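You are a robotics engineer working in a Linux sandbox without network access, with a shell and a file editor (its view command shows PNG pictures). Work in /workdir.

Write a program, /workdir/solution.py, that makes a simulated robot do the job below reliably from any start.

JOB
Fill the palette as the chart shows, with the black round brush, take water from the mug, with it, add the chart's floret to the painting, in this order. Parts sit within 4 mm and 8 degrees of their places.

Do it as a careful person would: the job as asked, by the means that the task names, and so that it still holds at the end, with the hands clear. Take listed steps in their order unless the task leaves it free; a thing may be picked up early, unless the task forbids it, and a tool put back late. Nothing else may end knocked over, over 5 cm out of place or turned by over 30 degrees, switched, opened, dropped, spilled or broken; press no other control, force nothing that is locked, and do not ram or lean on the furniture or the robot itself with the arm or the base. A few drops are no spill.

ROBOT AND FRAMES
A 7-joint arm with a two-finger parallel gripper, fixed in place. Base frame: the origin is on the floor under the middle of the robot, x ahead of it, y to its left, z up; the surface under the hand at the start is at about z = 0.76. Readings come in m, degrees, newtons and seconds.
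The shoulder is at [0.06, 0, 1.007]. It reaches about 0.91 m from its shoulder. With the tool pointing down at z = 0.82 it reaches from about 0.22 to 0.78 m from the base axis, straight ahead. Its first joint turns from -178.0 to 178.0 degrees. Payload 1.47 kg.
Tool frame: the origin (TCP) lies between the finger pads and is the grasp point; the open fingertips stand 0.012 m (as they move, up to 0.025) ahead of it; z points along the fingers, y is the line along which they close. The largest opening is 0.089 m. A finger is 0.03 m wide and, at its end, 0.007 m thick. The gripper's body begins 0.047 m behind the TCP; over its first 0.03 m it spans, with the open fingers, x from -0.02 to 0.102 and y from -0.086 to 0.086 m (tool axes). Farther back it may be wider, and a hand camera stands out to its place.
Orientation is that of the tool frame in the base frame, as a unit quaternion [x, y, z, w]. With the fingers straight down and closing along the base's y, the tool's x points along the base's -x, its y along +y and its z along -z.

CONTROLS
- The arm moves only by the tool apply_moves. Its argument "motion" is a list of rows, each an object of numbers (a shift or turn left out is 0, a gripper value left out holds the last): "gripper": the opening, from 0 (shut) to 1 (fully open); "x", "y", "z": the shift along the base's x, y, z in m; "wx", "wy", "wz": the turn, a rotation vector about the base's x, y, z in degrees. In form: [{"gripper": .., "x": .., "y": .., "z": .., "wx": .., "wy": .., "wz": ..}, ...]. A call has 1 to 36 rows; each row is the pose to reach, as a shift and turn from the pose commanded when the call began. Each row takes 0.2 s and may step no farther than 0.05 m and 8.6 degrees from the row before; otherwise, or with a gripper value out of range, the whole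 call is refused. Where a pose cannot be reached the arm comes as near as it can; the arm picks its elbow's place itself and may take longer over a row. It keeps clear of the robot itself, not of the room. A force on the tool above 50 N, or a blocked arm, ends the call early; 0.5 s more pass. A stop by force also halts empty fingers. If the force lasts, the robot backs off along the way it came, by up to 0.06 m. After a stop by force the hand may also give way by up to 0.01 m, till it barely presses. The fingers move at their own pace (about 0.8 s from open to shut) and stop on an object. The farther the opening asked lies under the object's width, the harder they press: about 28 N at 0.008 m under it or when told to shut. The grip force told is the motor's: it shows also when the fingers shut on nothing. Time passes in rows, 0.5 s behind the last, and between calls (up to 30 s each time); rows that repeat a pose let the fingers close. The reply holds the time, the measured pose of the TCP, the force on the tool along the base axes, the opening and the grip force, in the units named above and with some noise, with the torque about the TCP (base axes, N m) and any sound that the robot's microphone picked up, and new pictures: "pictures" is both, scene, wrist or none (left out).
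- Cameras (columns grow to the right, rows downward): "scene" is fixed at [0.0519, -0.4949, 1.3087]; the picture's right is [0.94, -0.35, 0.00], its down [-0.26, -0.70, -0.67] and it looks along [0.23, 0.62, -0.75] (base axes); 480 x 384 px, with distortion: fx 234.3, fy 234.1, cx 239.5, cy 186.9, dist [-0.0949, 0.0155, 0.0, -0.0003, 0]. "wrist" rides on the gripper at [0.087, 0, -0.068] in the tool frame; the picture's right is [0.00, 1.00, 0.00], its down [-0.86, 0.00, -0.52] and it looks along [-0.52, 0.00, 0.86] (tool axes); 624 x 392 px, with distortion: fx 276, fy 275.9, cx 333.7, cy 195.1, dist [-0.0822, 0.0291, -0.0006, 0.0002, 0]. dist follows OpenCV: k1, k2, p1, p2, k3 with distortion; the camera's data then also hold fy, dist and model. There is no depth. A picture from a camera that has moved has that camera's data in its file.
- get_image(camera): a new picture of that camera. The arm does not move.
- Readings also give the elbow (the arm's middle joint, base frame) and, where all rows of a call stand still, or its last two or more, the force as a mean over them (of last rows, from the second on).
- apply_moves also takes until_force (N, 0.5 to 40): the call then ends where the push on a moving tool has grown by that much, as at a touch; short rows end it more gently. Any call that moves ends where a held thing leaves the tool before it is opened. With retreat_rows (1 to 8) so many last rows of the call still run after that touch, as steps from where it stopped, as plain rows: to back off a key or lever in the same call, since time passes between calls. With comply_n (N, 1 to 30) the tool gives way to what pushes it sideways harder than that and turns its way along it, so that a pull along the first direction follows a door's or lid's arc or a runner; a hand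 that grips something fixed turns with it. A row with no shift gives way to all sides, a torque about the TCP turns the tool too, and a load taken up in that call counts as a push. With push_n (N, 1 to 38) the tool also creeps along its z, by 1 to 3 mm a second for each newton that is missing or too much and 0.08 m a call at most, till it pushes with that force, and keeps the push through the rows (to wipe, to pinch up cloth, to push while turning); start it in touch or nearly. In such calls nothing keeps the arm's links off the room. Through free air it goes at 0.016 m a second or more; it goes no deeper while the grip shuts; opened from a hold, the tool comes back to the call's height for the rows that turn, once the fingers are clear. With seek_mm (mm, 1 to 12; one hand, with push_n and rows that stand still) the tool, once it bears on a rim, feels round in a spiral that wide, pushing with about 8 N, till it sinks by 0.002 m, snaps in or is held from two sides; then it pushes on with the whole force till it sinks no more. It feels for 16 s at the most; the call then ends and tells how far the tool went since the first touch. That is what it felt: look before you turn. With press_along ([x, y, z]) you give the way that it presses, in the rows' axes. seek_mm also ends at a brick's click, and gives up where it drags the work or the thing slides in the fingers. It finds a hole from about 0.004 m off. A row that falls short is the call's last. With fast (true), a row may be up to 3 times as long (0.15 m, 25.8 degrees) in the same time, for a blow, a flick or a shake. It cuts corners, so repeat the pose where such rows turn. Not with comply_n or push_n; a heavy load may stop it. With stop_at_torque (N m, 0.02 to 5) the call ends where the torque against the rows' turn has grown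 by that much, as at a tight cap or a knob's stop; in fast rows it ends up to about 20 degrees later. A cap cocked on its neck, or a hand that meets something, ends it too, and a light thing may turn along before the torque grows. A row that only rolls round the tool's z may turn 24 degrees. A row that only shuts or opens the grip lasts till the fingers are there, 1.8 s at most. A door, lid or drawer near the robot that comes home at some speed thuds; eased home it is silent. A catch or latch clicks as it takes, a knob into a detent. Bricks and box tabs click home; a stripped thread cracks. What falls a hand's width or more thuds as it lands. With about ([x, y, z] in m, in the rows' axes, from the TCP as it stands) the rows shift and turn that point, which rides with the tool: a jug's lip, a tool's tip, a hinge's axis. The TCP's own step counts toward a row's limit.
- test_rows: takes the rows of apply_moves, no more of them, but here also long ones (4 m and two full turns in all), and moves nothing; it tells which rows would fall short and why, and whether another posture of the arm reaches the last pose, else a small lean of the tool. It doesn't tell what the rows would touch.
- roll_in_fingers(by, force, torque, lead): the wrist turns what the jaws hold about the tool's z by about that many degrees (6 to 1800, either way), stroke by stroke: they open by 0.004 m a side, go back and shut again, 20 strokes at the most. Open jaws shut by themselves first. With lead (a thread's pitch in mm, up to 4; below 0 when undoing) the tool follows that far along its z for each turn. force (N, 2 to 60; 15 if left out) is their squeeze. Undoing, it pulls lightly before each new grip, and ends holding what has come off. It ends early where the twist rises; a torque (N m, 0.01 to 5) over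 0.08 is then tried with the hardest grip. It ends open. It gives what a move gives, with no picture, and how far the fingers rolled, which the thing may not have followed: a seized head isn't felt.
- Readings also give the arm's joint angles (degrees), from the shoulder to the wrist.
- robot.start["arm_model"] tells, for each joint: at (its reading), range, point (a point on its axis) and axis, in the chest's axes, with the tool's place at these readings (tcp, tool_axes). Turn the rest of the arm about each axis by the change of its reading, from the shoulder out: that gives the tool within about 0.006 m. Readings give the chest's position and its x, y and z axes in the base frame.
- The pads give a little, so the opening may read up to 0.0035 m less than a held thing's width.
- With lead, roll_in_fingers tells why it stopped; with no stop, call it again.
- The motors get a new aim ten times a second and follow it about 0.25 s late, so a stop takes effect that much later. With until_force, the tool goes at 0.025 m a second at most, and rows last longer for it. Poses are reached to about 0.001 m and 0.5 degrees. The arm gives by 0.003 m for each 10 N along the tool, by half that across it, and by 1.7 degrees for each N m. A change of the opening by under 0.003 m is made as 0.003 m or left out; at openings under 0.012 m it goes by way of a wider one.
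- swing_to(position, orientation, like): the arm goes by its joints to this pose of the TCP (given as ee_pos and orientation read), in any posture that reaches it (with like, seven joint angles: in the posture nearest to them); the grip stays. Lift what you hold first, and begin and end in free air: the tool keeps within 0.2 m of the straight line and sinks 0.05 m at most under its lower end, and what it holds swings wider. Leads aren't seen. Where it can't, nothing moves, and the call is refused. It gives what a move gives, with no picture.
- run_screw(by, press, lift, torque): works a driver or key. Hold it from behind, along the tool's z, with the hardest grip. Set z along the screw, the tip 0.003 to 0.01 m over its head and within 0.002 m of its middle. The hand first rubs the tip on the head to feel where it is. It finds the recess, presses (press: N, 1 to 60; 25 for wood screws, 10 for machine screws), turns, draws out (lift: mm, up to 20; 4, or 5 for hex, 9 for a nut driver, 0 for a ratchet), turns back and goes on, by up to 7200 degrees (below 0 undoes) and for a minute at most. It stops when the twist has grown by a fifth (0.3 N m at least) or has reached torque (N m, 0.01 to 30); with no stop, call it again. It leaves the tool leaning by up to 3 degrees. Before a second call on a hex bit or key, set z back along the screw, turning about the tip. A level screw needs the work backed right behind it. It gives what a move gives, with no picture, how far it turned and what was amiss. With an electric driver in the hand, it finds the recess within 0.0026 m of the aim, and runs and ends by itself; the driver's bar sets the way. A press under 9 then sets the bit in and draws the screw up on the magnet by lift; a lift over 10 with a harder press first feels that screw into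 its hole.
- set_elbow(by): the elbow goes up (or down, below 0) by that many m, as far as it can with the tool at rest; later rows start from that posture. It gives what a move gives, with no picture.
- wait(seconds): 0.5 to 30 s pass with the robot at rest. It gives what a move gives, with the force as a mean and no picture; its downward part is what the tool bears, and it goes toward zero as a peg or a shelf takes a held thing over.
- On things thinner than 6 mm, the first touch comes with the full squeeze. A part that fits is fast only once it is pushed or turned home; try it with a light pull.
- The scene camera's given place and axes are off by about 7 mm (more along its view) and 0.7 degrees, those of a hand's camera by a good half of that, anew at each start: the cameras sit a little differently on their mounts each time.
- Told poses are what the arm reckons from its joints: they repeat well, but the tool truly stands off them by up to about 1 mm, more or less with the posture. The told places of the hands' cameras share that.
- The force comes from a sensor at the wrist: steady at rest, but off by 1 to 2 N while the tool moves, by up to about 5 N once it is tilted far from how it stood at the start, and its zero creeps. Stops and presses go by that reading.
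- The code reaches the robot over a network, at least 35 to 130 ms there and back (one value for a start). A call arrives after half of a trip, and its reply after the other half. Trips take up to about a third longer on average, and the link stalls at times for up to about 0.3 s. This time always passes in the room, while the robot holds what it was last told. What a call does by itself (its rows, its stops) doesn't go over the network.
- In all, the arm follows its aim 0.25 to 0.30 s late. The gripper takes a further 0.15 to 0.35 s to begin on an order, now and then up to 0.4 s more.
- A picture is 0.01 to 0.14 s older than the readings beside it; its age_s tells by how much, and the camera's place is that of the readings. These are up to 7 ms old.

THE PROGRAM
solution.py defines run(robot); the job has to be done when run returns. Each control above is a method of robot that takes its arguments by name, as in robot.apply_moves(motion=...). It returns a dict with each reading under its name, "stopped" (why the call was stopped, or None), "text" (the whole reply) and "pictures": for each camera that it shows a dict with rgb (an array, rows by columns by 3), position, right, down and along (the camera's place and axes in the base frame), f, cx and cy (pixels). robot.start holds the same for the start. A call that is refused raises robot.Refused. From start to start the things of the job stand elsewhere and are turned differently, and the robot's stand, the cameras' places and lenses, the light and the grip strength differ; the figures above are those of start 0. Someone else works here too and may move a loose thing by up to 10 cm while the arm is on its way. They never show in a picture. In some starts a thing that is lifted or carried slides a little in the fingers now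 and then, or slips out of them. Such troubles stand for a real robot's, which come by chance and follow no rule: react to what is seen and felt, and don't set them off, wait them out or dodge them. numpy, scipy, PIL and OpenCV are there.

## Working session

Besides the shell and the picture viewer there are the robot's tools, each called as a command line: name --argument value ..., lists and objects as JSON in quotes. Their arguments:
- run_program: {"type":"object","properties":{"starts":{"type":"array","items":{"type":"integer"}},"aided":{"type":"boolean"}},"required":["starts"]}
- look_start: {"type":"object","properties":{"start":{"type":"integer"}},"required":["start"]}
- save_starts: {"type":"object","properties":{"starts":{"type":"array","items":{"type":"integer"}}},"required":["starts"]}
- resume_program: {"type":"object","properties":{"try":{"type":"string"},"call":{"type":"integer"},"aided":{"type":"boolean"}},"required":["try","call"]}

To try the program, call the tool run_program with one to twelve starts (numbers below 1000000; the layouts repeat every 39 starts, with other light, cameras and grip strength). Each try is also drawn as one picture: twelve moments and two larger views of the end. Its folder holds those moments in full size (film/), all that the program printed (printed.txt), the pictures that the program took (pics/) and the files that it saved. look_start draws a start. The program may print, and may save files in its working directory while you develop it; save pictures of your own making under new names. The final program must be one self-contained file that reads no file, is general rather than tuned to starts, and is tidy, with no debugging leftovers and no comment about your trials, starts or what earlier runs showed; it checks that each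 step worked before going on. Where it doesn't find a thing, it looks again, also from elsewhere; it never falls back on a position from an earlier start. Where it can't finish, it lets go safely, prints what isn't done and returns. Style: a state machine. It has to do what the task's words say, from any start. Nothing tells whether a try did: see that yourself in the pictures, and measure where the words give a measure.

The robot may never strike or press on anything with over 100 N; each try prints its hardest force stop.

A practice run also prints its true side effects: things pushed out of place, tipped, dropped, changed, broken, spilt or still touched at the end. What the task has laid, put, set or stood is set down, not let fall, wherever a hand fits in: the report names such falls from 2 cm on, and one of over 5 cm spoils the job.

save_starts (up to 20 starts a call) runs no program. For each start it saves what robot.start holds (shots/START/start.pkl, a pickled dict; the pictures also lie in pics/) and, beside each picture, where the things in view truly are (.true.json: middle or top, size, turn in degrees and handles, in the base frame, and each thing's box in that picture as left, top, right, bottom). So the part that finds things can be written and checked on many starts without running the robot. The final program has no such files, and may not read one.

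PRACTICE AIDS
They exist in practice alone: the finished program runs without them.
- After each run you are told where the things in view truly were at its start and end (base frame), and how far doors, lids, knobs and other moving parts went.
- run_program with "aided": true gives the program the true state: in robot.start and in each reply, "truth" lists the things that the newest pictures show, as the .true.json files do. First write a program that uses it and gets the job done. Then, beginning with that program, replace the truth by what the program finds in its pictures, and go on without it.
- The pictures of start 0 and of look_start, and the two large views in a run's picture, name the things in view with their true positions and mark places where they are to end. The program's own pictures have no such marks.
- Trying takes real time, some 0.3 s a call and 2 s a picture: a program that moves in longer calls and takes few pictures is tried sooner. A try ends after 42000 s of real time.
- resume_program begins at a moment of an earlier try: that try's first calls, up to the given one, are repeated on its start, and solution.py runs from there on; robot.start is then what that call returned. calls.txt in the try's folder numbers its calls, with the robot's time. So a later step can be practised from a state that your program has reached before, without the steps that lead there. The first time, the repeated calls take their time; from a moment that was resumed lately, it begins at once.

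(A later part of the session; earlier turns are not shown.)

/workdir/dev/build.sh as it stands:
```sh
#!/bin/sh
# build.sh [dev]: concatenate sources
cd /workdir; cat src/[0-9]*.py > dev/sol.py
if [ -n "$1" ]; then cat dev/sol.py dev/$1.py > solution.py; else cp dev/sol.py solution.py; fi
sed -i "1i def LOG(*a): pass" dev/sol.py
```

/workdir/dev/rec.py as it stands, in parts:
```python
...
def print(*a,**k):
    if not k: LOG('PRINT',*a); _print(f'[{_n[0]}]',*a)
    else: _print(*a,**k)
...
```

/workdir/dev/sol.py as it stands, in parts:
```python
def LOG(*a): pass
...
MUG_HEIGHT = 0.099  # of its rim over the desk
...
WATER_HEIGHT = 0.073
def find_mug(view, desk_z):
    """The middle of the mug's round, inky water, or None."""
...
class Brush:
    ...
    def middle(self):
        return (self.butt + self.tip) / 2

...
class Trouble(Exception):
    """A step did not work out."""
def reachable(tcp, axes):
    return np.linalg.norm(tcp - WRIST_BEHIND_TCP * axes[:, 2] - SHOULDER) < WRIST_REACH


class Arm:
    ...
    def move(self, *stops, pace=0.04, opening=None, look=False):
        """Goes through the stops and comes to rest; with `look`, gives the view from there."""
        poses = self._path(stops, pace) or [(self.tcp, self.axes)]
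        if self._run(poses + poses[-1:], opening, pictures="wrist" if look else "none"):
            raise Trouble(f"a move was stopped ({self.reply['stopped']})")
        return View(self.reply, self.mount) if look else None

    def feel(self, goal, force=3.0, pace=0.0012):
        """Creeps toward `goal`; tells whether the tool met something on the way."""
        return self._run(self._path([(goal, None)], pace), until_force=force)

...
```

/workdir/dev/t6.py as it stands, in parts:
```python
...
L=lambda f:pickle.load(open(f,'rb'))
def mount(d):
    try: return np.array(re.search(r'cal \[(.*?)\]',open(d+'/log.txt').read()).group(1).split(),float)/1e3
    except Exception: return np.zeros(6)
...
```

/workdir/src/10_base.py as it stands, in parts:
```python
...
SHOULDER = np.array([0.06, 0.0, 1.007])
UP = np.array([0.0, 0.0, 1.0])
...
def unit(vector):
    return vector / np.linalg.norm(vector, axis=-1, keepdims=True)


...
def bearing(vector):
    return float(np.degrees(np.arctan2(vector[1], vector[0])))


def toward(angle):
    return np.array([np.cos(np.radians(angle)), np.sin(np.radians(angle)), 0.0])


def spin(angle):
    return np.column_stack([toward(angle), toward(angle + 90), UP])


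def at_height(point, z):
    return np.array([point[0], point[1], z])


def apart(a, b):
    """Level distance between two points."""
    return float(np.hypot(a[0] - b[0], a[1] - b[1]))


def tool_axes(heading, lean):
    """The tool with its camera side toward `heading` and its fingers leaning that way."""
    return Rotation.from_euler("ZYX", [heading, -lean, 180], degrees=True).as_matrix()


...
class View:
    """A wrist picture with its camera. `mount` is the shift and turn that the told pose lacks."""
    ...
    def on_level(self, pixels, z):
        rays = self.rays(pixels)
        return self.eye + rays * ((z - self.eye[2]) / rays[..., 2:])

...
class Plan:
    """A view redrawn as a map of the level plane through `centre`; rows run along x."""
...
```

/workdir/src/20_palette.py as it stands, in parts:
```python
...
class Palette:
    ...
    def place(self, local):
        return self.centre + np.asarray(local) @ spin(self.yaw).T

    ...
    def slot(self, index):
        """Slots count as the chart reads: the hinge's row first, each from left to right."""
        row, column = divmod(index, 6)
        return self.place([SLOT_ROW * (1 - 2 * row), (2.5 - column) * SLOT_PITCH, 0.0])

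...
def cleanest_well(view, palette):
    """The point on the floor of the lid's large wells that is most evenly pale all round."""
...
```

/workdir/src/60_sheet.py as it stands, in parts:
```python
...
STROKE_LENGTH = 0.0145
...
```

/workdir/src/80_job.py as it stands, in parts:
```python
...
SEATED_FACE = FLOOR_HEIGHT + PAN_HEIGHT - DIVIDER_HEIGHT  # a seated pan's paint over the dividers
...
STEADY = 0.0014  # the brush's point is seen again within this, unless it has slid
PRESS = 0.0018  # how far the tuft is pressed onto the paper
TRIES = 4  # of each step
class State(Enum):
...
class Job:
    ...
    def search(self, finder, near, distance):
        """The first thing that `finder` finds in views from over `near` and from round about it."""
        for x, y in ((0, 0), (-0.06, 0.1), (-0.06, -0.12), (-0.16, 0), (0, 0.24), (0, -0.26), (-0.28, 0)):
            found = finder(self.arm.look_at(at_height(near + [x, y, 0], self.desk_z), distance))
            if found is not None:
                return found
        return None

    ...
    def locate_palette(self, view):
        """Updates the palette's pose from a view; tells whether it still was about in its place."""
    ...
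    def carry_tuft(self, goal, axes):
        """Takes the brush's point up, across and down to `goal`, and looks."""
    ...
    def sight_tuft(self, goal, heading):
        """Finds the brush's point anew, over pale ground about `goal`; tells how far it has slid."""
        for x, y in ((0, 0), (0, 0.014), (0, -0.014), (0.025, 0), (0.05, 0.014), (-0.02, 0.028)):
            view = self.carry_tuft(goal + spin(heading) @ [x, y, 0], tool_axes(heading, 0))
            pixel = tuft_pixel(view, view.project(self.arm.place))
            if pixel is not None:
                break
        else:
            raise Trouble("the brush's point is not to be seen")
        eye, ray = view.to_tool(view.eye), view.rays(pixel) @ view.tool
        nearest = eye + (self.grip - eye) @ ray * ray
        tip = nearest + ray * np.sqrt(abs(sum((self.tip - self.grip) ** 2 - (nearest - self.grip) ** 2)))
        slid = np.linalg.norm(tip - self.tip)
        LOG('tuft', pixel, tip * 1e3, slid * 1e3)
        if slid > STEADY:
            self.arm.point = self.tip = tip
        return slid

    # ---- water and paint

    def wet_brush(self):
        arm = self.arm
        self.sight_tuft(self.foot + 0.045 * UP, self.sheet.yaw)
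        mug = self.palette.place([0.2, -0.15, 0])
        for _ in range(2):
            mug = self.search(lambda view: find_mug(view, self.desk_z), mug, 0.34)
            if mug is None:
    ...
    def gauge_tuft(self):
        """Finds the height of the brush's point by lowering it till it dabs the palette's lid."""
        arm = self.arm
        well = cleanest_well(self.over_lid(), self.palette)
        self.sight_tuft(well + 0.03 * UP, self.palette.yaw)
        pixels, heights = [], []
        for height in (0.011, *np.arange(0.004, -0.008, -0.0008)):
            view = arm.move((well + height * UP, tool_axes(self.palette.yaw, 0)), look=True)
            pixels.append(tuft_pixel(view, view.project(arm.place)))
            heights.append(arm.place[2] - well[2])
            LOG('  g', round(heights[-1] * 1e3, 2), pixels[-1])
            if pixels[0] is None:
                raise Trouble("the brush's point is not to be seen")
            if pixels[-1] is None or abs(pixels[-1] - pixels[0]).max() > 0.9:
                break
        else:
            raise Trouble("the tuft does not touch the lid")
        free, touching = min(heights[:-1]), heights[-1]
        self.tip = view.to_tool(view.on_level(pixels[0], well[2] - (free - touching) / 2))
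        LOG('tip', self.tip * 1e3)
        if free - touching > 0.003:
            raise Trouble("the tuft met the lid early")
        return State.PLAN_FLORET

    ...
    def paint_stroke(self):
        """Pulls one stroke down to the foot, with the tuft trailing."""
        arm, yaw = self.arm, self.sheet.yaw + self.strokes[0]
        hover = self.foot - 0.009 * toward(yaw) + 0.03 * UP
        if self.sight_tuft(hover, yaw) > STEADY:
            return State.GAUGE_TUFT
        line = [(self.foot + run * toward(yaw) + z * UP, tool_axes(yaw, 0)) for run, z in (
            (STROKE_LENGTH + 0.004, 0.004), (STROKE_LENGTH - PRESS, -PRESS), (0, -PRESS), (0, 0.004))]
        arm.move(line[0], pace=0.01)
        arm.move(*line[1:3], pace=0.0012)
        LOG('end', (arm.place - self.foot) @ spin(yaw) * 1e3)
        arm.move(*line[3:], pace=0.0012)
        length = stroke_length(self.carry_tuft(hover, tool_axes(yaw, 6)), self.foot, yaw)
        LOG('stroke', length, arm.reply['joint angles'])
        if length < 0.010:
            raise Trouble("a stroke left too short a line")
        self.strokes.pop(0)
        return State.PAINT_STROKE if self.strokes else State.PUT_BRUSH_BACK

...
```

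View /workdir/v/a.png

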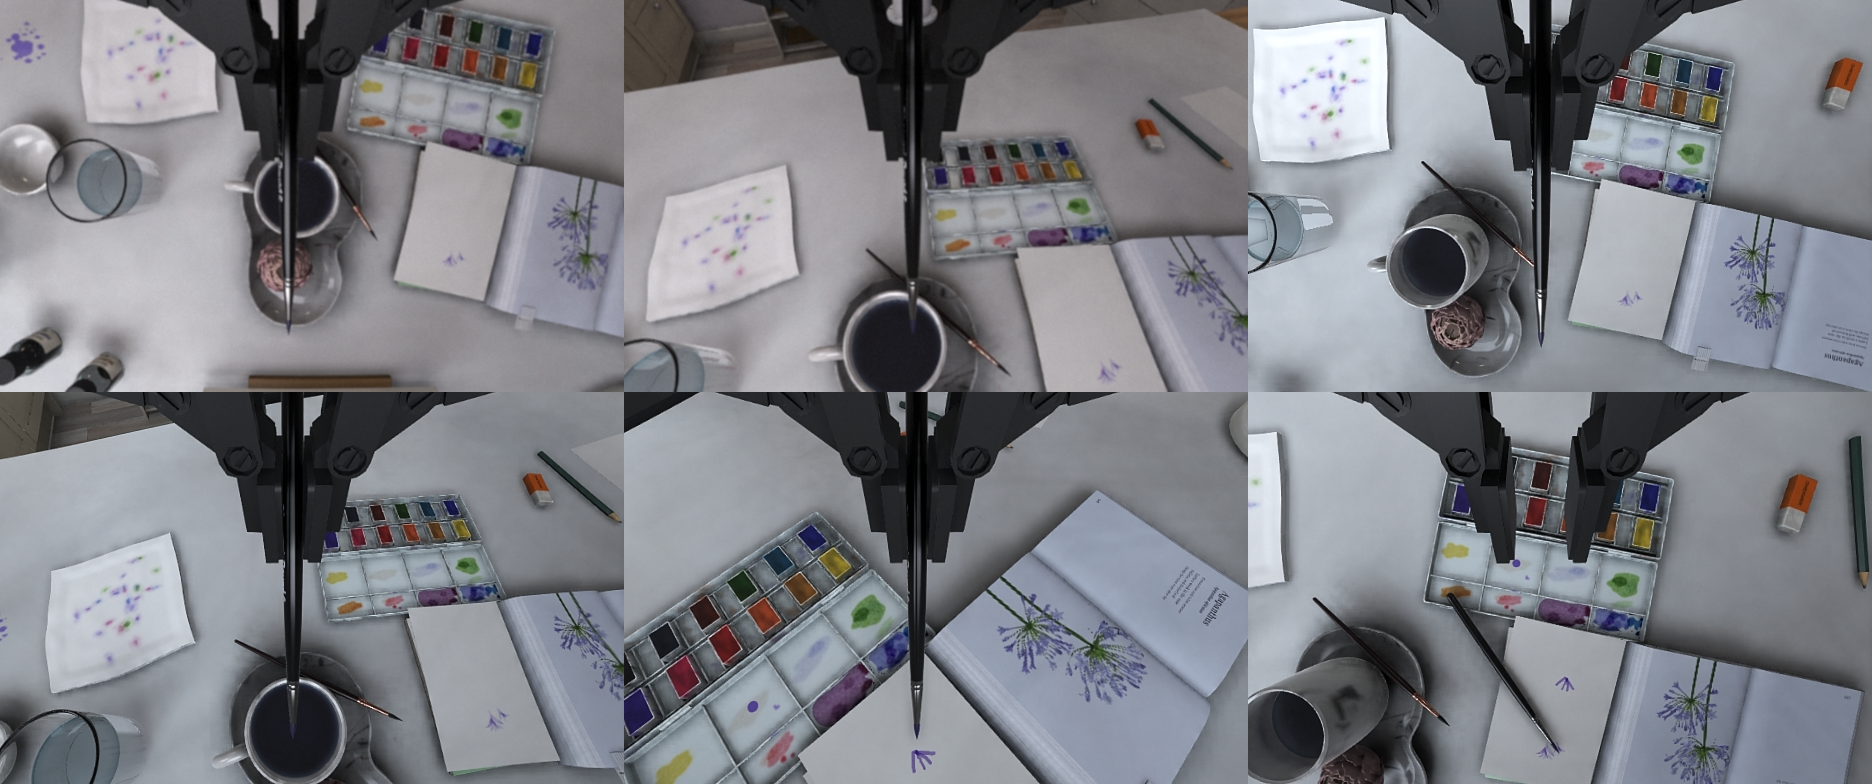

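```bash
cd /workdir && cat > dev/t10.py <<'E'
from t6 import *
fs=sys.argv[1:]
ims=[]
for f in fs:
    r=L(f); v=View(r,np.zeros(6)); print(f[-22:],r['t'],end='; ')
    ims.append(cv2.resize(v.rgb[0:150,271:391].astype(np.uint8),None,fx=2.6,fy=2.6,interpolation=cv2.INTER_CUBIC)[...,::-1])
while len(ims)%6: ims.append(ims[0]*0)
cv2.imwrite('v/a.png',np.vstack([np.hstack(ims[i:i+6]) for i in range(0,len(ims),6)]))
E
python3 dev/t10.py runs/013_start4/0{51,56,57,58,59,60,61,65,67,70,72,76}_*.pkl
```

```text
art4/051_wet_brush.pkl 308.7; art4/056_wet_brush.pkl 322.9; art4/057_wet_brush.pkl 328.6; rt4/058_load_brush.pkl 330.9; rt4/059_gauge_tuft.pkl 341.7; rt4/060_gauge_tuft.pkl 343.2; rt4/061_gauge_tuft.pkl 344.2; rt4/065_gauge_tuft.pkl 348.5; rt4/067_gauge_tuft.pkl 350.6; 4/070_paint_stroke.pkl 366.3; 4/072_paint_stroke.pkl 378.0; 4/076_paint_stroke.pkl 401.5; 
```

View /workdir/v/a.png

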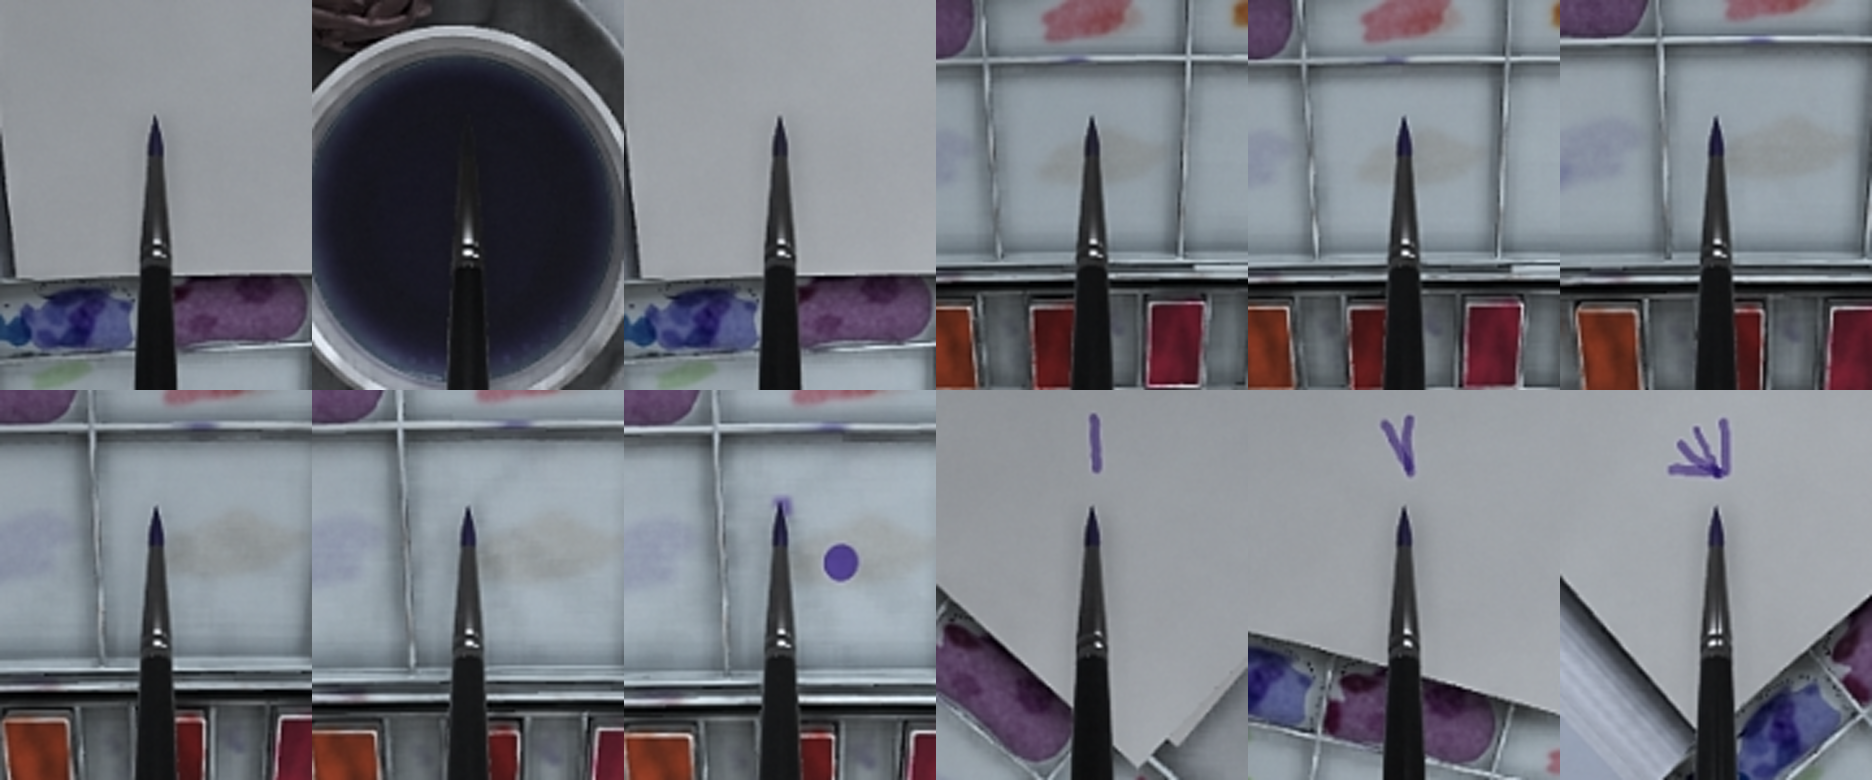

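```bash
cd /workdir && python3 - <<'E'
s=open('src/80_job.py').read()
s=s.replace('''        if slid > STEADY:
            self.arm.point = self.tip = tip
        return slid
''','''        self.arm.point = self.tip = tip
        return slid
''')
a=s.index('    # ---- water and paint'); b=s.index('        pixels, heights = [], []')
s=s[:a]+'''    def sight_over_lid(self):
        """Locates the palette and sights the tuft over a clean spot of its lid: that spot, the slide."""
        for _ in range(2):
            view = self.carry_tuft(self.palette.place([0.09, -0.03, 0.045]), tool_axes(self.palette.yaw, 0))
            if self.locate_palette(view):
                well = cleanest_well(view, self.palette)
                return well, self.sight_tuft(well + 0.035 * UP, self.palette.yaw)
        raise Trouble("the palette is not where it was")

    # ---- water and paint

    def plan_dip(self, mug):
        """The tool's axes, and the places of the brush's point over the mug and in its water."""
        heading, sunk = bearing(mug - SHOULDER), MUG_HEIGHT - WATER_HEIGHT + DIP
        entry = at_height(mug - 0.012 * toward(heading), self.desk_z + MUG_HEIGHT + 0.03)
        for lean in range(8, 20, 2):
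            axes = tool_axes(heading, lean)
            way = axes @ unit(self.tip - self.grip)
            dip = at_height(mug - way / way[2] * (sunk / 2 + 0.002), self.desk_z + MUG_HEIGHT - sunk)
            if all(reachable(point - axes @ self.tip, axes) for point in (entry, dip)):
                break
        return axes, entry, dip

    def wet_brush(self):
        arm = self.arm
        self.sight_over_lid()
        mug = self.search(lambda view: find_mug(view, self.desk_z), self.palette.place([0.19, -0.08, 0]), 0.34)
        for _ in range(3):
            if mug is None:
                raise Trouble("the mug is not to be seen")
            axes, entry, dip = self.plan_dip(mug)
            aim, mug = mug, find_mug(self.carry_tuft(entry, axes), self.desk_z)
            LOG('mug', aim * 1e3, None if mug is None else mug * 1e3, np.degrees(np.arcsin(axes[2, 0])))
            if mug is not None and apart(aim, mug) < 0.008:
                break
        else:
            raise Trouble("the mug is not where it was")
        dip = self.plan_dip(mug)[2]
        met = arm.feel(dip, pace=0.004)
        LOG('dip', met, (arm.place - dip) * 1e3)
        self.wet = arm.holds and not met and arm.place[2] < dip[2] + DIP / 3
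        arm.move((entry, None), pace=0.01)
        if not self.wet:
            raise Trouble("the tuft did not get into the water")
        return State.LOAD_BRUSH

    def load_brush(self):
        """Rubs the wet tuft over the violet pan, unless it slid so far that it may have missed the water."""
        if self.sight_over_lid()[1] > 0.012:
            return State.WET_BRUSH
        face = self.palette.slot(self.violet) + SEATED_FACE * UP
        rub = [(face + spin(self.palette.yaw) @ [x, 0, z], None)
               for x, z in ((0.007, 0.004), (0.004, -0.0025), (-0.007, -0.0025), (-0.007, 0.004))]
        self.arm.move((face + 0.02 * UP, None))
        self.arm.move(*rub * 2, pace=0.003)
        return State.GAUGE_TUFT

    def gauge_tuft(self):
        """Finds the height of the brush's point by lowering it till it dabs a mixing well of the lid."""
        arm = self.arm
        well = self.sight_over_lid()[0]
'''+s[b:]
s=s.replace('PRESS = 0.0018','DIP = 0.016  # of the brush\'s point under the water\nPRESS = 0.002')
s=s.replace('''            (STROKE_LENGTH + 0.004, 0.004), (STROKE_LENGTH - PRESS, -PRESS), (0, -PRESS), (0, 0.004))]
        arm.move(line[0], pace=0.01)
        arm.move(*line[1:3], pace=0.0012)
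''','''            (STROKE_LENGTH + 0.016, 0.005), (STROKE_LENGTH + 0.004, 0.004),
            (STROKE_LENGTH - PRESS, -PRESS), (0, -PRESS), (0, 0.004))]
        arm.move(*line[:2], pace=0.005)
        LOG('beg', (arm.place - line[1][0]) @ spin(yaw) * 1e3)
        arm.move(*line[2:4], pace=0.0012)
''').replace('arm.move(*line[3:], pace=0.0012)','arm.move(*line[4:], pace=0.0012)')
open('src/80_job.py','w').write(s)
s=open('src/60_sheet.py').read()
s=s.replace('0.0145','0.014')
open('src/60_sheet.py','w').write(s)
E
sh dev/build.sh rec
cat > dev/florets.py <<'E'
# florets.py dirs: rectified crop of floret after the last stroke + final views
from t6 import *
ims=[]
for d in sys.argv[1:]:
    fs=sorted(glob.glob(d+'/*paint_stroke.pkl'))
    if not fs: continue
    v=View(L(fs[-1]),mount(d)); c=v.on_level(np.array([v.middle[0],38.]),.7697)
    p=Plan(v,c,0.022,0.00015); im=p.rgb[::-1,::-1]; im=np.clip(im*220/np.median(im),0,255).astype(np.uint8)[...,::-1].copy()
    cv2.putText(im,d.split('start')[1],(4,18),0,.6,(0,0,0),1); cv2.line(im,(5,285),(5+67,285),(0,0,0),2)
    ims.append(im)
while len(ims)%6: ims.append(ims[0]*0)
cv2.imwrite('v/a.png',np.vstack([np.hstack(ims[i:i+6]) for i in range(0,len(ims),6)]))
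E
```

```text
(no output)
```

run_program --starts '[1,2,5,6,7,8]' --aided true

```text
start 1: the program ran to its end; ended at 494 s after 241 calls; force stops 0; side effects: none; picture: runs/014_start1/film.png
truly, at the start (base frame, m): lemon yellow paint pan middle [0.579, 0.175, 0.764], turned -90.0 degrees; yellow ochre paint pan middle [0.558, -0.224, 0.764], turned -112.0 degrees; orange paint pan middle [0.5, -0.247, 0.764], turned -119.0 degrees; scarlet paint pan middle [0.641, 0.211, 0.764], turned -95.0 degrees; rose paint pan middle [0.552, -0.165, 0.764], turned -89.0 degrees; violet paint pan middle [0.631, 0.171, 0.764], turned -89.0 degrees; ultramarine paint pan middle [0.619, -0.24, 0.764], turned -105.0 degrees; turquoise paint pan middle [0.478, 0.232, 0.764], turned -74.0 degrees; sap green paint pan middle [0.607, -0.16, 0.764], turned -92.0 degrees; burnt sienna paint pan middle [0.483, 0.181, 0.764], turned -95.0 degrees; blue grey paint pan middle [0.558, 0.218, 0.764], turned -99.0 degrees; lamp black paint pan middle [0.483, -0.163, 0.764], turned -84.0 degrees; black round brush middle [0.755, -0.056, 0.774], turned -57.0 degrees; marbled mug middle [0.765, -0.218, 0.812], turned -98.0 degrees; begun flower painting middle [0.799, -0.003, 0.769], its own corners [[0.728, 0.075, 0.769], [0.701, -0.041, 0.769], [0.871, -0.081, 0.769], [0.898, 0.035, 0.769]], 100% lying open; eraser middle [0.58, 0.27, 0.766], turned -20.0 degrees
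truly, at the end (base frame, m): lemon yellow paint pan middle [0.615, 0.095, 0.766], turned -102.0 degrees; yellow ochre paint pan middle [0.608, 0.057, 0.766], turned -101.0 degrees; orange paint pan middle [0.601, 0.019, 0.766], turned -101.0 degrees; scarlet paint pan middle [0.594, -0.018, 0.766], turned -101.0 degrees; rose paint pan middle [0.587, -0.056, 0.766], turned -101.0 degrees; violet paint pan middle [0.579, -0.093, 0.766], turned -101.0 degrees; ultramarine paint pan middle [0.577, 0.103, 0.766], turned -101.0 degrees; turquoise paint pan middle [0.57, 0.064, 0.766], turned -101.0 degrees; sap green paint pan middle [0.563, 0.027, 0.766], turned -101.0 degrees; burnt sienna paint pan middle [0.555, -0.01, 0.766], turned -101.0 degrees; blue grey paint pan middle [0.548, -0.049, 0.766], turned -101.0 degrees; lamp black paint pan middle [0.541, -0.087, 0.766], turned -101.0 degrees; black round brush middle [0.752, -0.057, 0.773], turned -57.0 degrees; marbled mug middle [0.765, -0.218, 0.812], turned -98.0 degrees; begun flower painting middle [0.8, -0.003, 0.769], its own corners [[0.728, 0.075, 0.769], [0.701, -0.04, 0.769], [0.871, -0.081, 0.769], [0.899, 0.034, 0.769]], 100% lying open; folding palette middle [0.578, 0.004, 0.766], turned -101.0 degrees
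truly, parts that move: palette lid turns from 0 (shut) to 180 (open) degrees: 180 at the start, 180 to 180 on the way, 180 at the end; pad cover turns from 0 (shut) to 184 (open) degrees: -0 at the start, -0 to -0 on the way, -0 at the end; brush tuft turns from 0 (shut) to 75 (open) degrees: 0 at the start, -2.6 to 0.6 on the way, 0.1 at the end
[10] GRIP_PAN: the pan is not where it was
[68] GAUGE_TUFT: the tuft met the lid early
[104] The job is done.

start 2: the program ran to its end; ended at 485 s after 224 calls; force stops 0; side effects: none; picture: runs/014_start2/film.png
truly, at the start (base frame, m): lemon yellow paint pan middle [0.52, 0.323, 0.764], turned -82.0 degrees; yellow ochre paint pan middle [0.51, -0.083, 0.764], turned -98.0 degrees; orange paint pan middle [0.432, -0.079, 0.764], turned -103.0 degrees; scarlet paint pan middle [0.581, 0.358, 0.764], turned -80.0 degrees; rose paint pan middle [0.508, -0.005, 0.764], turned -70.0 degrees; violet paint pan middle [0.594, 0.309, 0.764], turned -110.0 degrees; ultramarine paint pan middle [0.571, -0.089, 0.764], turned -81.0 degrees; turquoise paint pan middle [0.461, 0.372, 0.764], turned -86.0 degrees; sap green paint pan middle [0.568, -0.005, 0.764], turned -99.0 degrees; burnt sienna paint pan middle [0.433, 0.316, 0.764], turned -59.0 degrees; blue grey paint pan middle [0.517, 0.369, 0.764], turned -86.0 degrees; lamp black paint pan middle [0.456, -0.034, 0.764], turned -95.0 degrees; black round brush middle [0.705, 0.094, 0.774], turned -57.0 degrees; marbled mug middle [0.723, -0.088, 0.812], turned -88.0 degrees; begun flower painting middle [0.75, 0.147, 0.769], its own corners [[0.678, 0.225, 0.769], [0.651, 0.109, 0.769], [0.821, 0.069, 0.769], [0.848, 0.185, 0.769]],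 100% lying open; blotting cloth middle [0.538, -0.237, 0.763], its own corners [[0.446, -0.158, 0.763], [0.458, -0.325, 0.763], [0.625, -0.314, 0.766], [0.613, -0.148, 0.763]], 100% lying open
truly, at the end (base frame, m): lemon yellow paint pan middle [0.563, 0.246, 0.766], turned -101.0 degrees; yellow ochre paint pan middle [0.557, 0.208, 0.766], turned -101.0 degrees; orange paint pan middle [0.55, 0.17, 0.766], turned -101.0 degrees; scarlet paint pan middle [0.542, 0.133, 0.766], turned -101.0 degrees; rose paint pan middle [0.534, 0.095, 0.766], turned -101.0 degrees; violet paint pan middle [0.528, 0.058, 0.766], turned -101.0 degrees; ultramarine paint pan middle [0.526, 0.253, 0.766], turned -101.0 degrees; turquoise paint pan middle [0.518, 0.216, 0.766], turned -101.0 degrees; sap green paint pan middle [0.511, 0.178, 0.766], turned -101.0 degrees; burnt sienna paint pan middle [0.504, 0.141, 0.766], turned -101.0 degrees; blue grey paint pan middle [0.496, 0.103, 0.766], turned -101.0 degrees; lamp black paint pan middle [0.49, 0.064, 0.766], turned -101.0 degrees; black round brush middle [0.702, 0.093, 0.773], turned -57.0 degrees; marbled mug middle [0.723, -0.088, 0.812], turned -88.0 degrees; begun flower painting middle [0.75, 0.147, 0.769], its own corners [[0.679, 0.225, 0.769], [0.651, 0.11, 0.769], [0.821, 0.069, 0.769], [0.849, 0.184, 0.769]], 100% lying open; folding palette middle [0.526, 0.155, 0.766], turned -101.0 degrees
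truly, parts that move: palette lid turns from 0 (shut) to 180 (open) degrees: 180 at the start, 180 to 180 on the way, 180 at the end; pad cover turns from 0 (shut) to 184 (open) degrees: -0 at the start, -0 to -0 on the way, -0 at the end; brush tuft turns from 0 (shut) to 75 (open) degrees: 0 at the start, -2.6 to 0.1 on the way, 0 at the end
[81] FIND_PANS: some pans are not to be seen
[88] FIND_PANS: some pans are not to be seen
[89] The job is done.

start 5: the program ran to its end; ended at 436 s after 218 calls; force stops 0; side effects: none; picture: runs/014_start5/film.png
truly, at the start (base frame, m): lemon yellow paint pan middle [0.505, 0.212, 0.764], turned -64.0 degrees; yellow ochre paint pan middle [0.523, -0.177, 0.764], turned -96.0 degrees; orange paint pan middle [0.438, -0.185, 0.764], turned -95.0 degrees; scarlet paint pan middle [0.563, 0.251, 0.764], turned -89.0 degrees; rose paint pan middle [0.513, -0.104, 0.764], turned -82.0 degrees; violet paint pan middle [0.571, 0.212, 0.764], turned -93.0 degrees; ultramarine paint pan middle [0.576, -0.164, 0.764], turned -92.0 degrees; turquoise paint pan middle [0.433, 0.285, 0.764], turned -88.0 degrees; sap green paint pan middle [0.566, -0.115, 0.764], turned -95.0 degrees; burnt sienna paint pan middle [0.455, 0.223, 0.764], turned -93.0 degrees; blue grey paint pan middle [0.491, 0.271, 0.764], turned -92.0 degrees; lamp black paint pan middle [0.426, -0.129, 0.764], turned -91.0 degrees; black round brush middle [0.705, -0.006, 0.774], turned -57.0 degrees; marbled mug middle [0.711, -0.168, 0.812], turned -93.0 degrees; begun flower painting middle [0.75, 0.047, 0.769], its own corners [[0.678, 0.125, 0.769], [0.651, 0.009, 0.769], [0.821, -0.031, 0.769], [0.848, 0.085, 0.769]],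 100% lying open; blotting cloth middle [0.538, -0.337, 0.763], its own corners [[0.446, -0.258, 0.763], [0.458, -0.425, 0.763], [0.625, -0.414, 0.766], [0.613, -0.248, 0.763]], 100% lying open
truly, at the end (base frame, m): lemon yellow paint pan middle [0.564, 0.147, 0.766], turned -101.0 degrees; yellow ochre paint pan middle [0.556, 0.108, 0.766], turned -101.0 degrees; orange paint pan middle [0.551, 0.07, 0.766], turned -101.0 degrees; scarlet paint pan middle [0.543, 0.032, 0.766], turned -101.0 degrees; rose paint pan middle [0.536, -0.005, 0.766], turned -101.0 degrees; violet paint pan middle [0.528, -0.043, 0.766], turned -101.0 degrees; ultramarine paint pan middle [0.526, 0.154, 0.766], turned -101.0 degrees; turquoise paint pan middle [0.519, 0.114, 0.766], turned -101.0 degrees; sap green paint pan middle [0.512, 0.078, 0.766], turned -101.0 degrees; burnt sienna paint pan middle [0.504, 0.04, 0.766], turned -102.0 degrees; blue grey paint pan middle [0.497, 0.002, 0.766], turned -101.0 degrees; lamp black paint pan middle [0.49, -0.036, 0.766], turned -101.0 degrees; black round brush middle [0.704, -0.008, 0.774], turned -57.0 degrees; marbled mug middle [0.711, -0.168, 0.812], turned -93.0 degrees; begun flower painting middle [0.749, 0.047, 0.769], its own corners [[0.678, 0.125, 0.769], [0.651, 0.009, 0.769], [0.821, -0.031, 0.769], [0.848, 0.085, 0.769]], 100% lying open; folding palette middle [0.527, 0.055, 0.766], turned -101.0 degrees
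truly, parts that move: palette lid turns from 0 (shut) to 180 (open) degrees: 180 at the start, 180 to 180 on the way, 180 at the end; pad cover turns from 0 (shut) to 184 (open) degrees: -0 at the start, -0 to -0 on the way, -0 at the end; brush tuft turns from 0 (shut) to 75 (open) degrees: 0 at the start, -0.6 to 0.5 on the way, 0 at the end
[86] The job is done.

start 6: the program ran to its end; ended at 340 s after 180 calls; force stops 0; side effects: none; picture: runs/014_start6/film.png
truly, at the start (base frame, m): lemon yellow paint pan middle [0.526, 0.217, 0.764], turned -81.0 degrees; yellow ochre paint pan middle [0.514, -0.2, 0.764], turned -88.0 degrees; orange paint pan middle [0.46, -0.17, 0.764], turned -94.0 degrees; scarlet paint pan middle [0.596, 0.274, 0.764], turned -99.0 degrees; rose paint pan middle [0.511, -0.137, 0.764], turned -81.0 degrees; violet paint pan middle [0.578, 0.223, 0.764], turned -101.0 degrees; ultramarine paint pan middle [0.569, -0.188, 0.764], turned -79.0 degrees; turquoise paint pan middle [0.426, 0.28, 0.764], turned -77.0 degrees; sap green paint pan middle [0.571, -0.126, 0.764], turned -86.0 degrees; burnt sienna paint pan middle [0.474, 0.225, 0.764], turned -111.0 degrees; blue grey paint pan middle [0.493, 0.268, 0.764], turned -92.0 degrees; lamp black paint pan middle [0.446, -0.115, 0.764], turned -78.0 degrees; black round brush middle [0.705, -0.006, 0.774], turned -57.0 degrees; marbled mug middle [0.717, -0.208, 0.812], turned -102.0 degrees; begun flower painting middle [0.75, 0.047, 0.769], its own corners [[0.678, 0.125, 0.769], [0.651, 0.009, 0.769], [0.821, -0.031, 0.769], [0.848, 0.085, 0.769]], 100% lying open; graphite pencil middle [0.54, 0.395, 0.764], turned 4.0 degrees
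truly, at the end (base frame, m): lemon yellow paint pan middle [0.564, 0.146, 0.766], turned -101.0 degrees; yellow ochre paint pan middle [0.557, 0.107, 0.766], turned -101.0 degrees; orange paint pan middle [0.549, 0.07, 0.766], turned -101.0 degrees; scarlet paint pan middle [0.542, 0.033, 0.766], turned -101.0 degrees; rose paint pan middle [0.536, -0.005, 0.766], turned -101.0 degrees; violet paint pan middle [0.528, -0.044, 0.766], turned -101.0 degrees; ultramarine paint pan middle [0.527, 0.153, 0.766], turned -101.0 degrees; turquoise paint pan middle [0.518, 0.115, 0.766], turned -101.0 degrees; sap green paint pan middle [0.511, 0.078, 0.766], turned -101.0 degrees; burnt sienna paint pan middle [0.503, 0.039, 0.766], turned -101.0 degrees; blue grey paint pan middle [0.497, 0.001, 0.766], turned -101.0 degrees; lamp black paint pan middle [0.489, -0.036, 0.766], turned -101.0 degrees; black round brush middle [0.705, -0.006, 0.774], turned -56.0 degrees; marbled mug middle [0.717, -0.208, 0.812], turned -102.0 degrees; begun flower painting middle [0.75, 0.047, 0.769], its own corners [[0.678, 0.125, 0.769], [0.651, 0.009, 0.769], [0.821, -0.031, 0.769], [0.848, 0.085, 0.769]], 100% lying open; dark red round brush middle [0.69, -0.153, 0.783], turned -60.0 degrees
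truly, parts that move: palette lid turns from 0 (shut) to 180 (open) degrees: 180 at the start, 180 to 180 on the way, 180 at the end
[52] FIND_PANS: some pans are not to be seen
[59] FIND_PANS: some pans are not to be seen
[66] FIND_PANS: some pans are not to be seen
[73] FIND_PANS: some pans are not to be seen
[73] Not done: filling the palette, taking water from the mug, painting the floret.

start 7: the program ran to its end; ended at 426 s after 218 calls; force stops 0; side effects: none; picture: runs/014_start7/film.png
truly, at the start (base frame, m): lemon yellow paint pan middle [0.527, 0.231, 0.764], turned -91.0 degrees; yellow ochre paint pan middle [0.529, -0.173, 0.764], turned -99.0 degrees; orange paint pan middle [0.438, -0.171, 0.764], turned -104.0 degrees; scarlet paint pan middle [0.584, 0.262, 0.764], turned -94.0 degrees; rose paint pan middle [0.503, -0.102, 0.764], turned -71.0 degrees; violet paint pan middle [0.603, 0.211, 0.764], turned -94.0 degrees; ultramarine paint pan middle [0.595, -0.196, 0.764], turned -98.0 degrees; turquoise paint pan middle [0.449, 0.272, 0.764], turned -100.0 degrees; sap green paint pan middle [0.551, -0.108, 0.764], turned -93.0 degrees; burnt sienna paint pan middle [0.424, 0.193, 0.764], turned -98.0 degrees; blue grey paint pan middle [0.517, 0.272, 0.764], turned -85.0 degrees; lamp black paint pan middle [0.426, -0.104, 0.764], turned -98.0 degrees; black round brush middle [0.705, -0.006, 0.774], turned -57.0 degrees; marbled mug middle [0.749, -0.166, 0.812], turned -88.0 degrees; begun flower painting middle [0.75, 0.047, 0.769], its own corners [[0.678, 0.125, 0.769], [0.651, 0.009, 0.769], [0.821, -0.031, 0.769], [0.848, 0.085, 0.769]], 100% lying open; eraser middle [0.53, 0.32, 0.766], turned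 -20.0 degrees
truly, at the end (base frame, m): lemon yellow paint pan middle [0.565, 0.148, 0.766], turned -101.0 degrees; yellow ochre paint pan middle [0.558, 0.11, 0.766], turned -101.0 degrees; orange paint pan middle [0.549, 0.073, 0.766], turned -102.0 degrees; scarlet paint pan middle [0.543, 0.034, 0.766], turned -101.0 degrees; rose paint pan middle [0.535, -0.003, 0.766], turned -101.0 degrees; violet paint pan middle [0.528, -0.041, 0.766], turned -101.0 degrees; ultramarine paint pan middle [0.527, 0.155, 0.766], turned -101.0 degrees; turquoise paint pan middle [0.52, 0.118, 0.766], turned -102.0 degrees; sap green paint pan middle [0.511, 0.08, 0.766], turned -101.0 degrees; burnt sienna paint pan middle [0.505, 0.042, 0.766], turned -101.0 degrees; blue grey paint pan middle [0.497, 0.004, 0.766], turned -101.0 degrees; lamp black paint pan middle [0.49, -0.035, 0.766], turned -101.0 degrees; black round brush middle [0.702, -0.006, 0.774], turned -57.0 degrees; marbled mug middle [0.749, -0.166, 0.812], turned -88.0 degrees; begun flower painting middle [0.75, 0.047, 0.769], its own corners [[0.678, 0.125, 0.769], [0.651, 0.01, 0.769], [0.821, -0.031, 0.769], [0.849, 0.085, 0.769]], 100% lying open; folding palette middle [0.528, 0.057, 0.766], turned -101.0 degrees
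truly, parts that move: palette lid turns from 0 (shut) to 180 (open) degrees: 180 at the start, 180 to 180 on the way, 180 at the end; pad cover turns from 0 (shut) to 184 (open) degrees: -0 at the start, -0 to -0 on the way, -0 at the end; brush tuft turns from 0 (shut) to 75 (open) degrees: -0 at the start, -1.3 to 0.1 on the way, 0 at the end
[86] The job is done.

start 8: the program ran to its end; ended at 487 s after 243 calls; force stops 0; side effects: none; picture: runs/014_start8/film.png
truly, at the start (base frame, m): lemon yellow paint pan middle [0.505, 0.131, 0.764], turned -91.0 degrees; yellow ochre paint pan middle [0.499, -0.279, 0.764], turned -93.0 degrees; orange paint pan middle [0.451, -0.278, 0.764], turned -90.0 degrees; scarlet paint pan middle [0.571, 0.171, 0.764], turned -101.0 degrees; rose paint pan middle [0.519, -0.216, 0.764], turned -74.0 degrees; violet paint pan middle [0.568, 0.122, 0.764], turned -116.0 degrees; ultramarine paint pan middle [0.602, -0.271, 0.764], turned -88.0 degrees; turquoise paint pan middle [0.449, 0.168, 0.764], turned -122.0 degrees; sap green paint pan middle [0.603, -0.217, 0.764], turned -102.0 degrees; burnt sienna paint pan middle [0.425, 0.117, 0.764], turned -85.0 degrees; blue grey paint pan middle [0.508, 0.17, 0.764], turned -78.0 degrees; lamp black paint pan middle [0.44, -0.229, 0.764], turned -118.0 degrees; black round brush middle [0.705, -0.106, 0.774], turned -57.0 degrees; marbled mug middle [0.768, -0.259, 0.812], turned -92.0 degrees; begun flower painting middle [0.749, -0.053, 0.769], its own corners [[0.678, 0.025, 0.769], [0.651, -0.091, 0.769], [0.821, -0.131, 0.769], [0.848, -0.015, 0.769]], 100% lying open; blotting cloth middle [0.538, -0.437, 0.763], its own corners [[0.446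, -0.358, 0.763], [0.458, -0.525, 0.763], [0.625, -0.514, 0.766], [0.613, -0.348, 0.763]], 100% lying open
truly, at the end (base frame, m): lemon yellow paint pan middle [0.567, 0.047, 0.766], turned -101.0 degrees; yellow ochre paint pan middle [0.559, 0.009, 0.766], turned -101.0 degrees; orange paint pan middle [0.551, -0.029, 0.766], turned -101.0 degrees; scarlet paint pan middle [0.542, -0.065, 0.766], turned -102.0 degrees; rose paint pan middle [0.537, -0.104, 0.766], turned -101.0 degrees; violet paint pan middle [0.528, -0.141, 0.766], turned -101.0 degrees; ultramarine paint pan middle [0.528, 0.055, 0.766], turned -101.0 degrees; turquoise paint pan middle [0.52, 0.017, 0.766], turned -101.0 degrees; sap green paint pan middle [0.512, -0.021, 0.766], turned -101.0 degrees; burnt sienna paint pan middle [0.505, -0.059, 0.766], turned -101.0 degrees; blue grey paint pan middle [0.497, -0.095, 0.766], turned -102.0 degrees; lamp black paint pan middle [0.489, -0.134, 0.766], turned -101.0 degrees; black round brush middle [0.701, -0.108, 0.773], turned -57.0 degrees; marbled mug middle [0.768, -0.259, 0.812], turned -92.0 degrees; begun flower painting middle [0.75, -0.053, 0.769], its own corners [[0.678, 0.025, 0.769], [0.651, -0.091, 0.769], [0.821, -0.131, 0.769], [0.849, -0.015, 0.769]], 100% lying open; folding palette middle [0.528, -0.043, 0.766], turned -101.0 degrees
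truly, parts that move: palette lid turns from 0 (shut) to 180 (open) degrees: 180 at the start, 180 to 180 on the way, 180 at the end; pad cover turns from 0 (shut) to 184 (open) degrees: -0 at the start, -0 to -0 on the way, -0 at the end; brush tuft turns from 0 (shut) to 75 (open) degrees: 0 at the start, -0.2 to 0.8 on the way, 0 at the end
[28] GRIP_PAN: the fingers do not get down beside the pan
[71] GAUGE_TUFT: the tuft met the lid early
[95] The job is done.
```

```bash
cd /workdir; python3 dev/florets.py runs/014_*; for s in 1 2 5 7 8; do echo "== $s"; grep -E "\] (tuft|tip|end|stroke|paper|brush)" runs/014_start$s/log.txt | sed -E 's/^\[([0-9]+),[0-9]+\]/\1/; s/stroke ([0-9.]+).*/L\1/; s/([0-9]\.[0-9])[0-9]+ /\1 /g; s/([0-9]\.[0-9]{4})[0-9]+/\1/g; s/tuft \[[^]]*\]/t/; s/ +/ /g' | tr '\n' ';' | cut -c1-1000; echo; done; grep "pans " runs/014_start6/log.txt | tail -8
```

```text
== 1
55 paper [764.9 17.8 769.97] 759.8798;58 brush [ 675.8 -108.4 771.93] [843.9 1.1 777.08];60 t [ 74.0 -0.1 126.13] 0.4567;64 t [ 74.2 -0.0 125.95] 0.3136;66 t [ 74.2 0.0 125.95] 0.1278;68 tip [ 73.7 -0.1 133.25];70 t [ 73.1 0.2 133.67] 0.8131;81 tip [ 73.4 0.1 130.92];83 t [ 72.6 -0.9 131.48] 1.5002;85 t [ 73.6 -0.4 130.78] 1.3055;92 tip [ 73.7 -0.8 131.27];94 t [ 73.2 -0.3 131.61] 0.7488;94 end [ 0.7 -0.5 -1.85];95 L0.0135;96 t [ 73.7 0.2 131.29] 0.8514;96 end [-1.2 0.3 -1.91];97 L0.0130;98 t [ 73.2 -0.0 131.66] 0.6854;98 end [ 0.2 0.6 -1.9 ];99 L0.0175;100 t [ 72.9 -0.3 131.8 ] 0.4200;100 end [-0.0 0.1 -1.8 ];101 L0.0165;102 t [ 72.7 0.2 131.99] 0.7130;

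== 2
49 paper [715.0 168.1 769.89] 760.0742;52 brush [625.8 43.3 771.77] [795.2 151.7 776.71];54 t [ 73.4 -0.2 126.73] 0.8637;58 t [ 73.1 0.0 127. ] 0.5307;60 t [ 73.3 0.4 126.86] 0.4560;63 tip [ 73.3 0.1 130.73];65 t [ 73.8 -0.1 130.39] 0.7072;65 end [ 0.7 -0.8 -1.18];66 L0.014;67 t [ 73.8 -0.6 130.39] 0.4352;67 end [ 0.2 -0.3 -1.67];68 L0.0145;69 t [ 73.0 -0.2 130.92] 0.9748;69 end [-0.5 -0.1 -3.52];70 L0.0145;71 t [ 72.7 0.3 131.14] 0.7031;71 end [-0.0 -0.3 -1.79];72 L0.014;73 t [ 72.9 -0.3 131.04] 0.6587;

== 5
47 paper [715.2 67.7 770.16] 760.1748;50 brush [626.5 -57.9 772.2 ] [795.9 51.6 775.47];52 t [ 73.8 -0.3 127.14] 0.9630;56 t [ 73.8 0.1 127.14] 0.5341;58 t [ 74.1 -0.2 126.93] 0.5115;62 tip [ 74.3 0.3 129.72];64 t [ 73.3 -0.2 130.46] 1.4060;66 t [ 73.4 0.0 130.4 ] 0.3440;74 tip [ 74.2 0.2 129.86];76 t [ 73.3 0.2 130.5 ] 1.0913;76 end [ 1.0 0.0 -2.19];77 L0.0155;78 t [ 73.4 0.1 130.41] 0.2108;78 end [ 0.7 -0.7 -1.12];79 L0.015;80 t [ 73.7 0.2 130.18] 0.4021;80 end [-0.4 -0.5 -1.73];81 L0.0155;82 t [ 74.4 -0.2 129.71] 0.9281;82 end [ 0.2 0.0 -1.44];83 L0.0155;84 t [ 73.3 0.1 130.51] 1.4019;

== 7
47 paper [714.7 66.1 770.97] 759.8672;50 brush [626.6 -57.4 771.73] [796.8 51.0 775.09];52 t [ 75.2 0.3 126.5 ] 2.3962;56 t [ 75.0 0.3 126.68] 0.3030;58 t [ 74.6 -0.3 126.94] 0.7991;61 tip [ 75.3 -0.5 130.61];63 t [ 73.7 -0.3 131.74] 1.9442;65 t [ 74.2 -0.4 131.4 ] 0.5855;74 tip [ 74.5 -0.1 130.12];76 t [ 74.1 -0.1 130.42] 0.5146;76 end [ 0.2 0.3 -2.07];77 L0.0130;78 t [ 74.4 0.3 130.24] 0.5720;78 end [-0.1 -0.5 -2.26];79 L0.014;80 t [ 75.2 0.1 129.61] 1.1079;80 end [-0.4 0.2 -2.46];81 L0.0145;82 t [ 75.6 -0.4 129.37] 0.6573;82 end [ 0.1 0.6 -2.05];83 L0.015;84 t [ 74.9 0.2 129.9 ] 1.1362;

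== 8
58 paper [713.7 -32.6 769.87] 760.0928;61 brush [ 624.3 -156.4 772.26] [794.5 -48.8 776.01];63 t [ 74.2 0.3 126.69] 0.6379;67 t [ 74.0 0.3 126.82] 0.2351;69 t [ 73.9 0.3 126.92] 0.1578;71 tip [ 74.1 -0.0 134.15];73 t [ 73.6 0.4 134.49] 0.7603;83 tip [ 73.9 0.2 132.05];85 t [ 73.8 -0.5 132.13] 0.7394;85 end [-0.0 0.7 -2.43];86 L0.014;87 t [ 73.7 0.0 132.16] 0.5718;87 end [ 1.3 -0.4 -2.48];88 L0.0145;89 t [ 74.1 0.1 131.93] 0.4194;89 end [-0.4 -0.4 -2.63];90 L0.015;91 t [ 74.2 0.6 131.86] 0.4817;91 end [ 0.0 -0.2 -2.85];92 L0.0155;93 t [ 73.6 0.3 132.25] 0.7409;

[67,173] pans 1 12 11 [2, 3]
[68,174] pans 2 12 11 [2, 3]
[69,175] pans 3 12 11 [2, 3]
[70,176] pans 4 12 10 [2, 3]
[71,177] pans 5 12 10 [2, 3]
[72,178] pans 6 12 10 [2, 3]
[73,179] pans 7 12 10 [3]
[73,179] PRINT FIND_PANS: some pans are not to be seen
```

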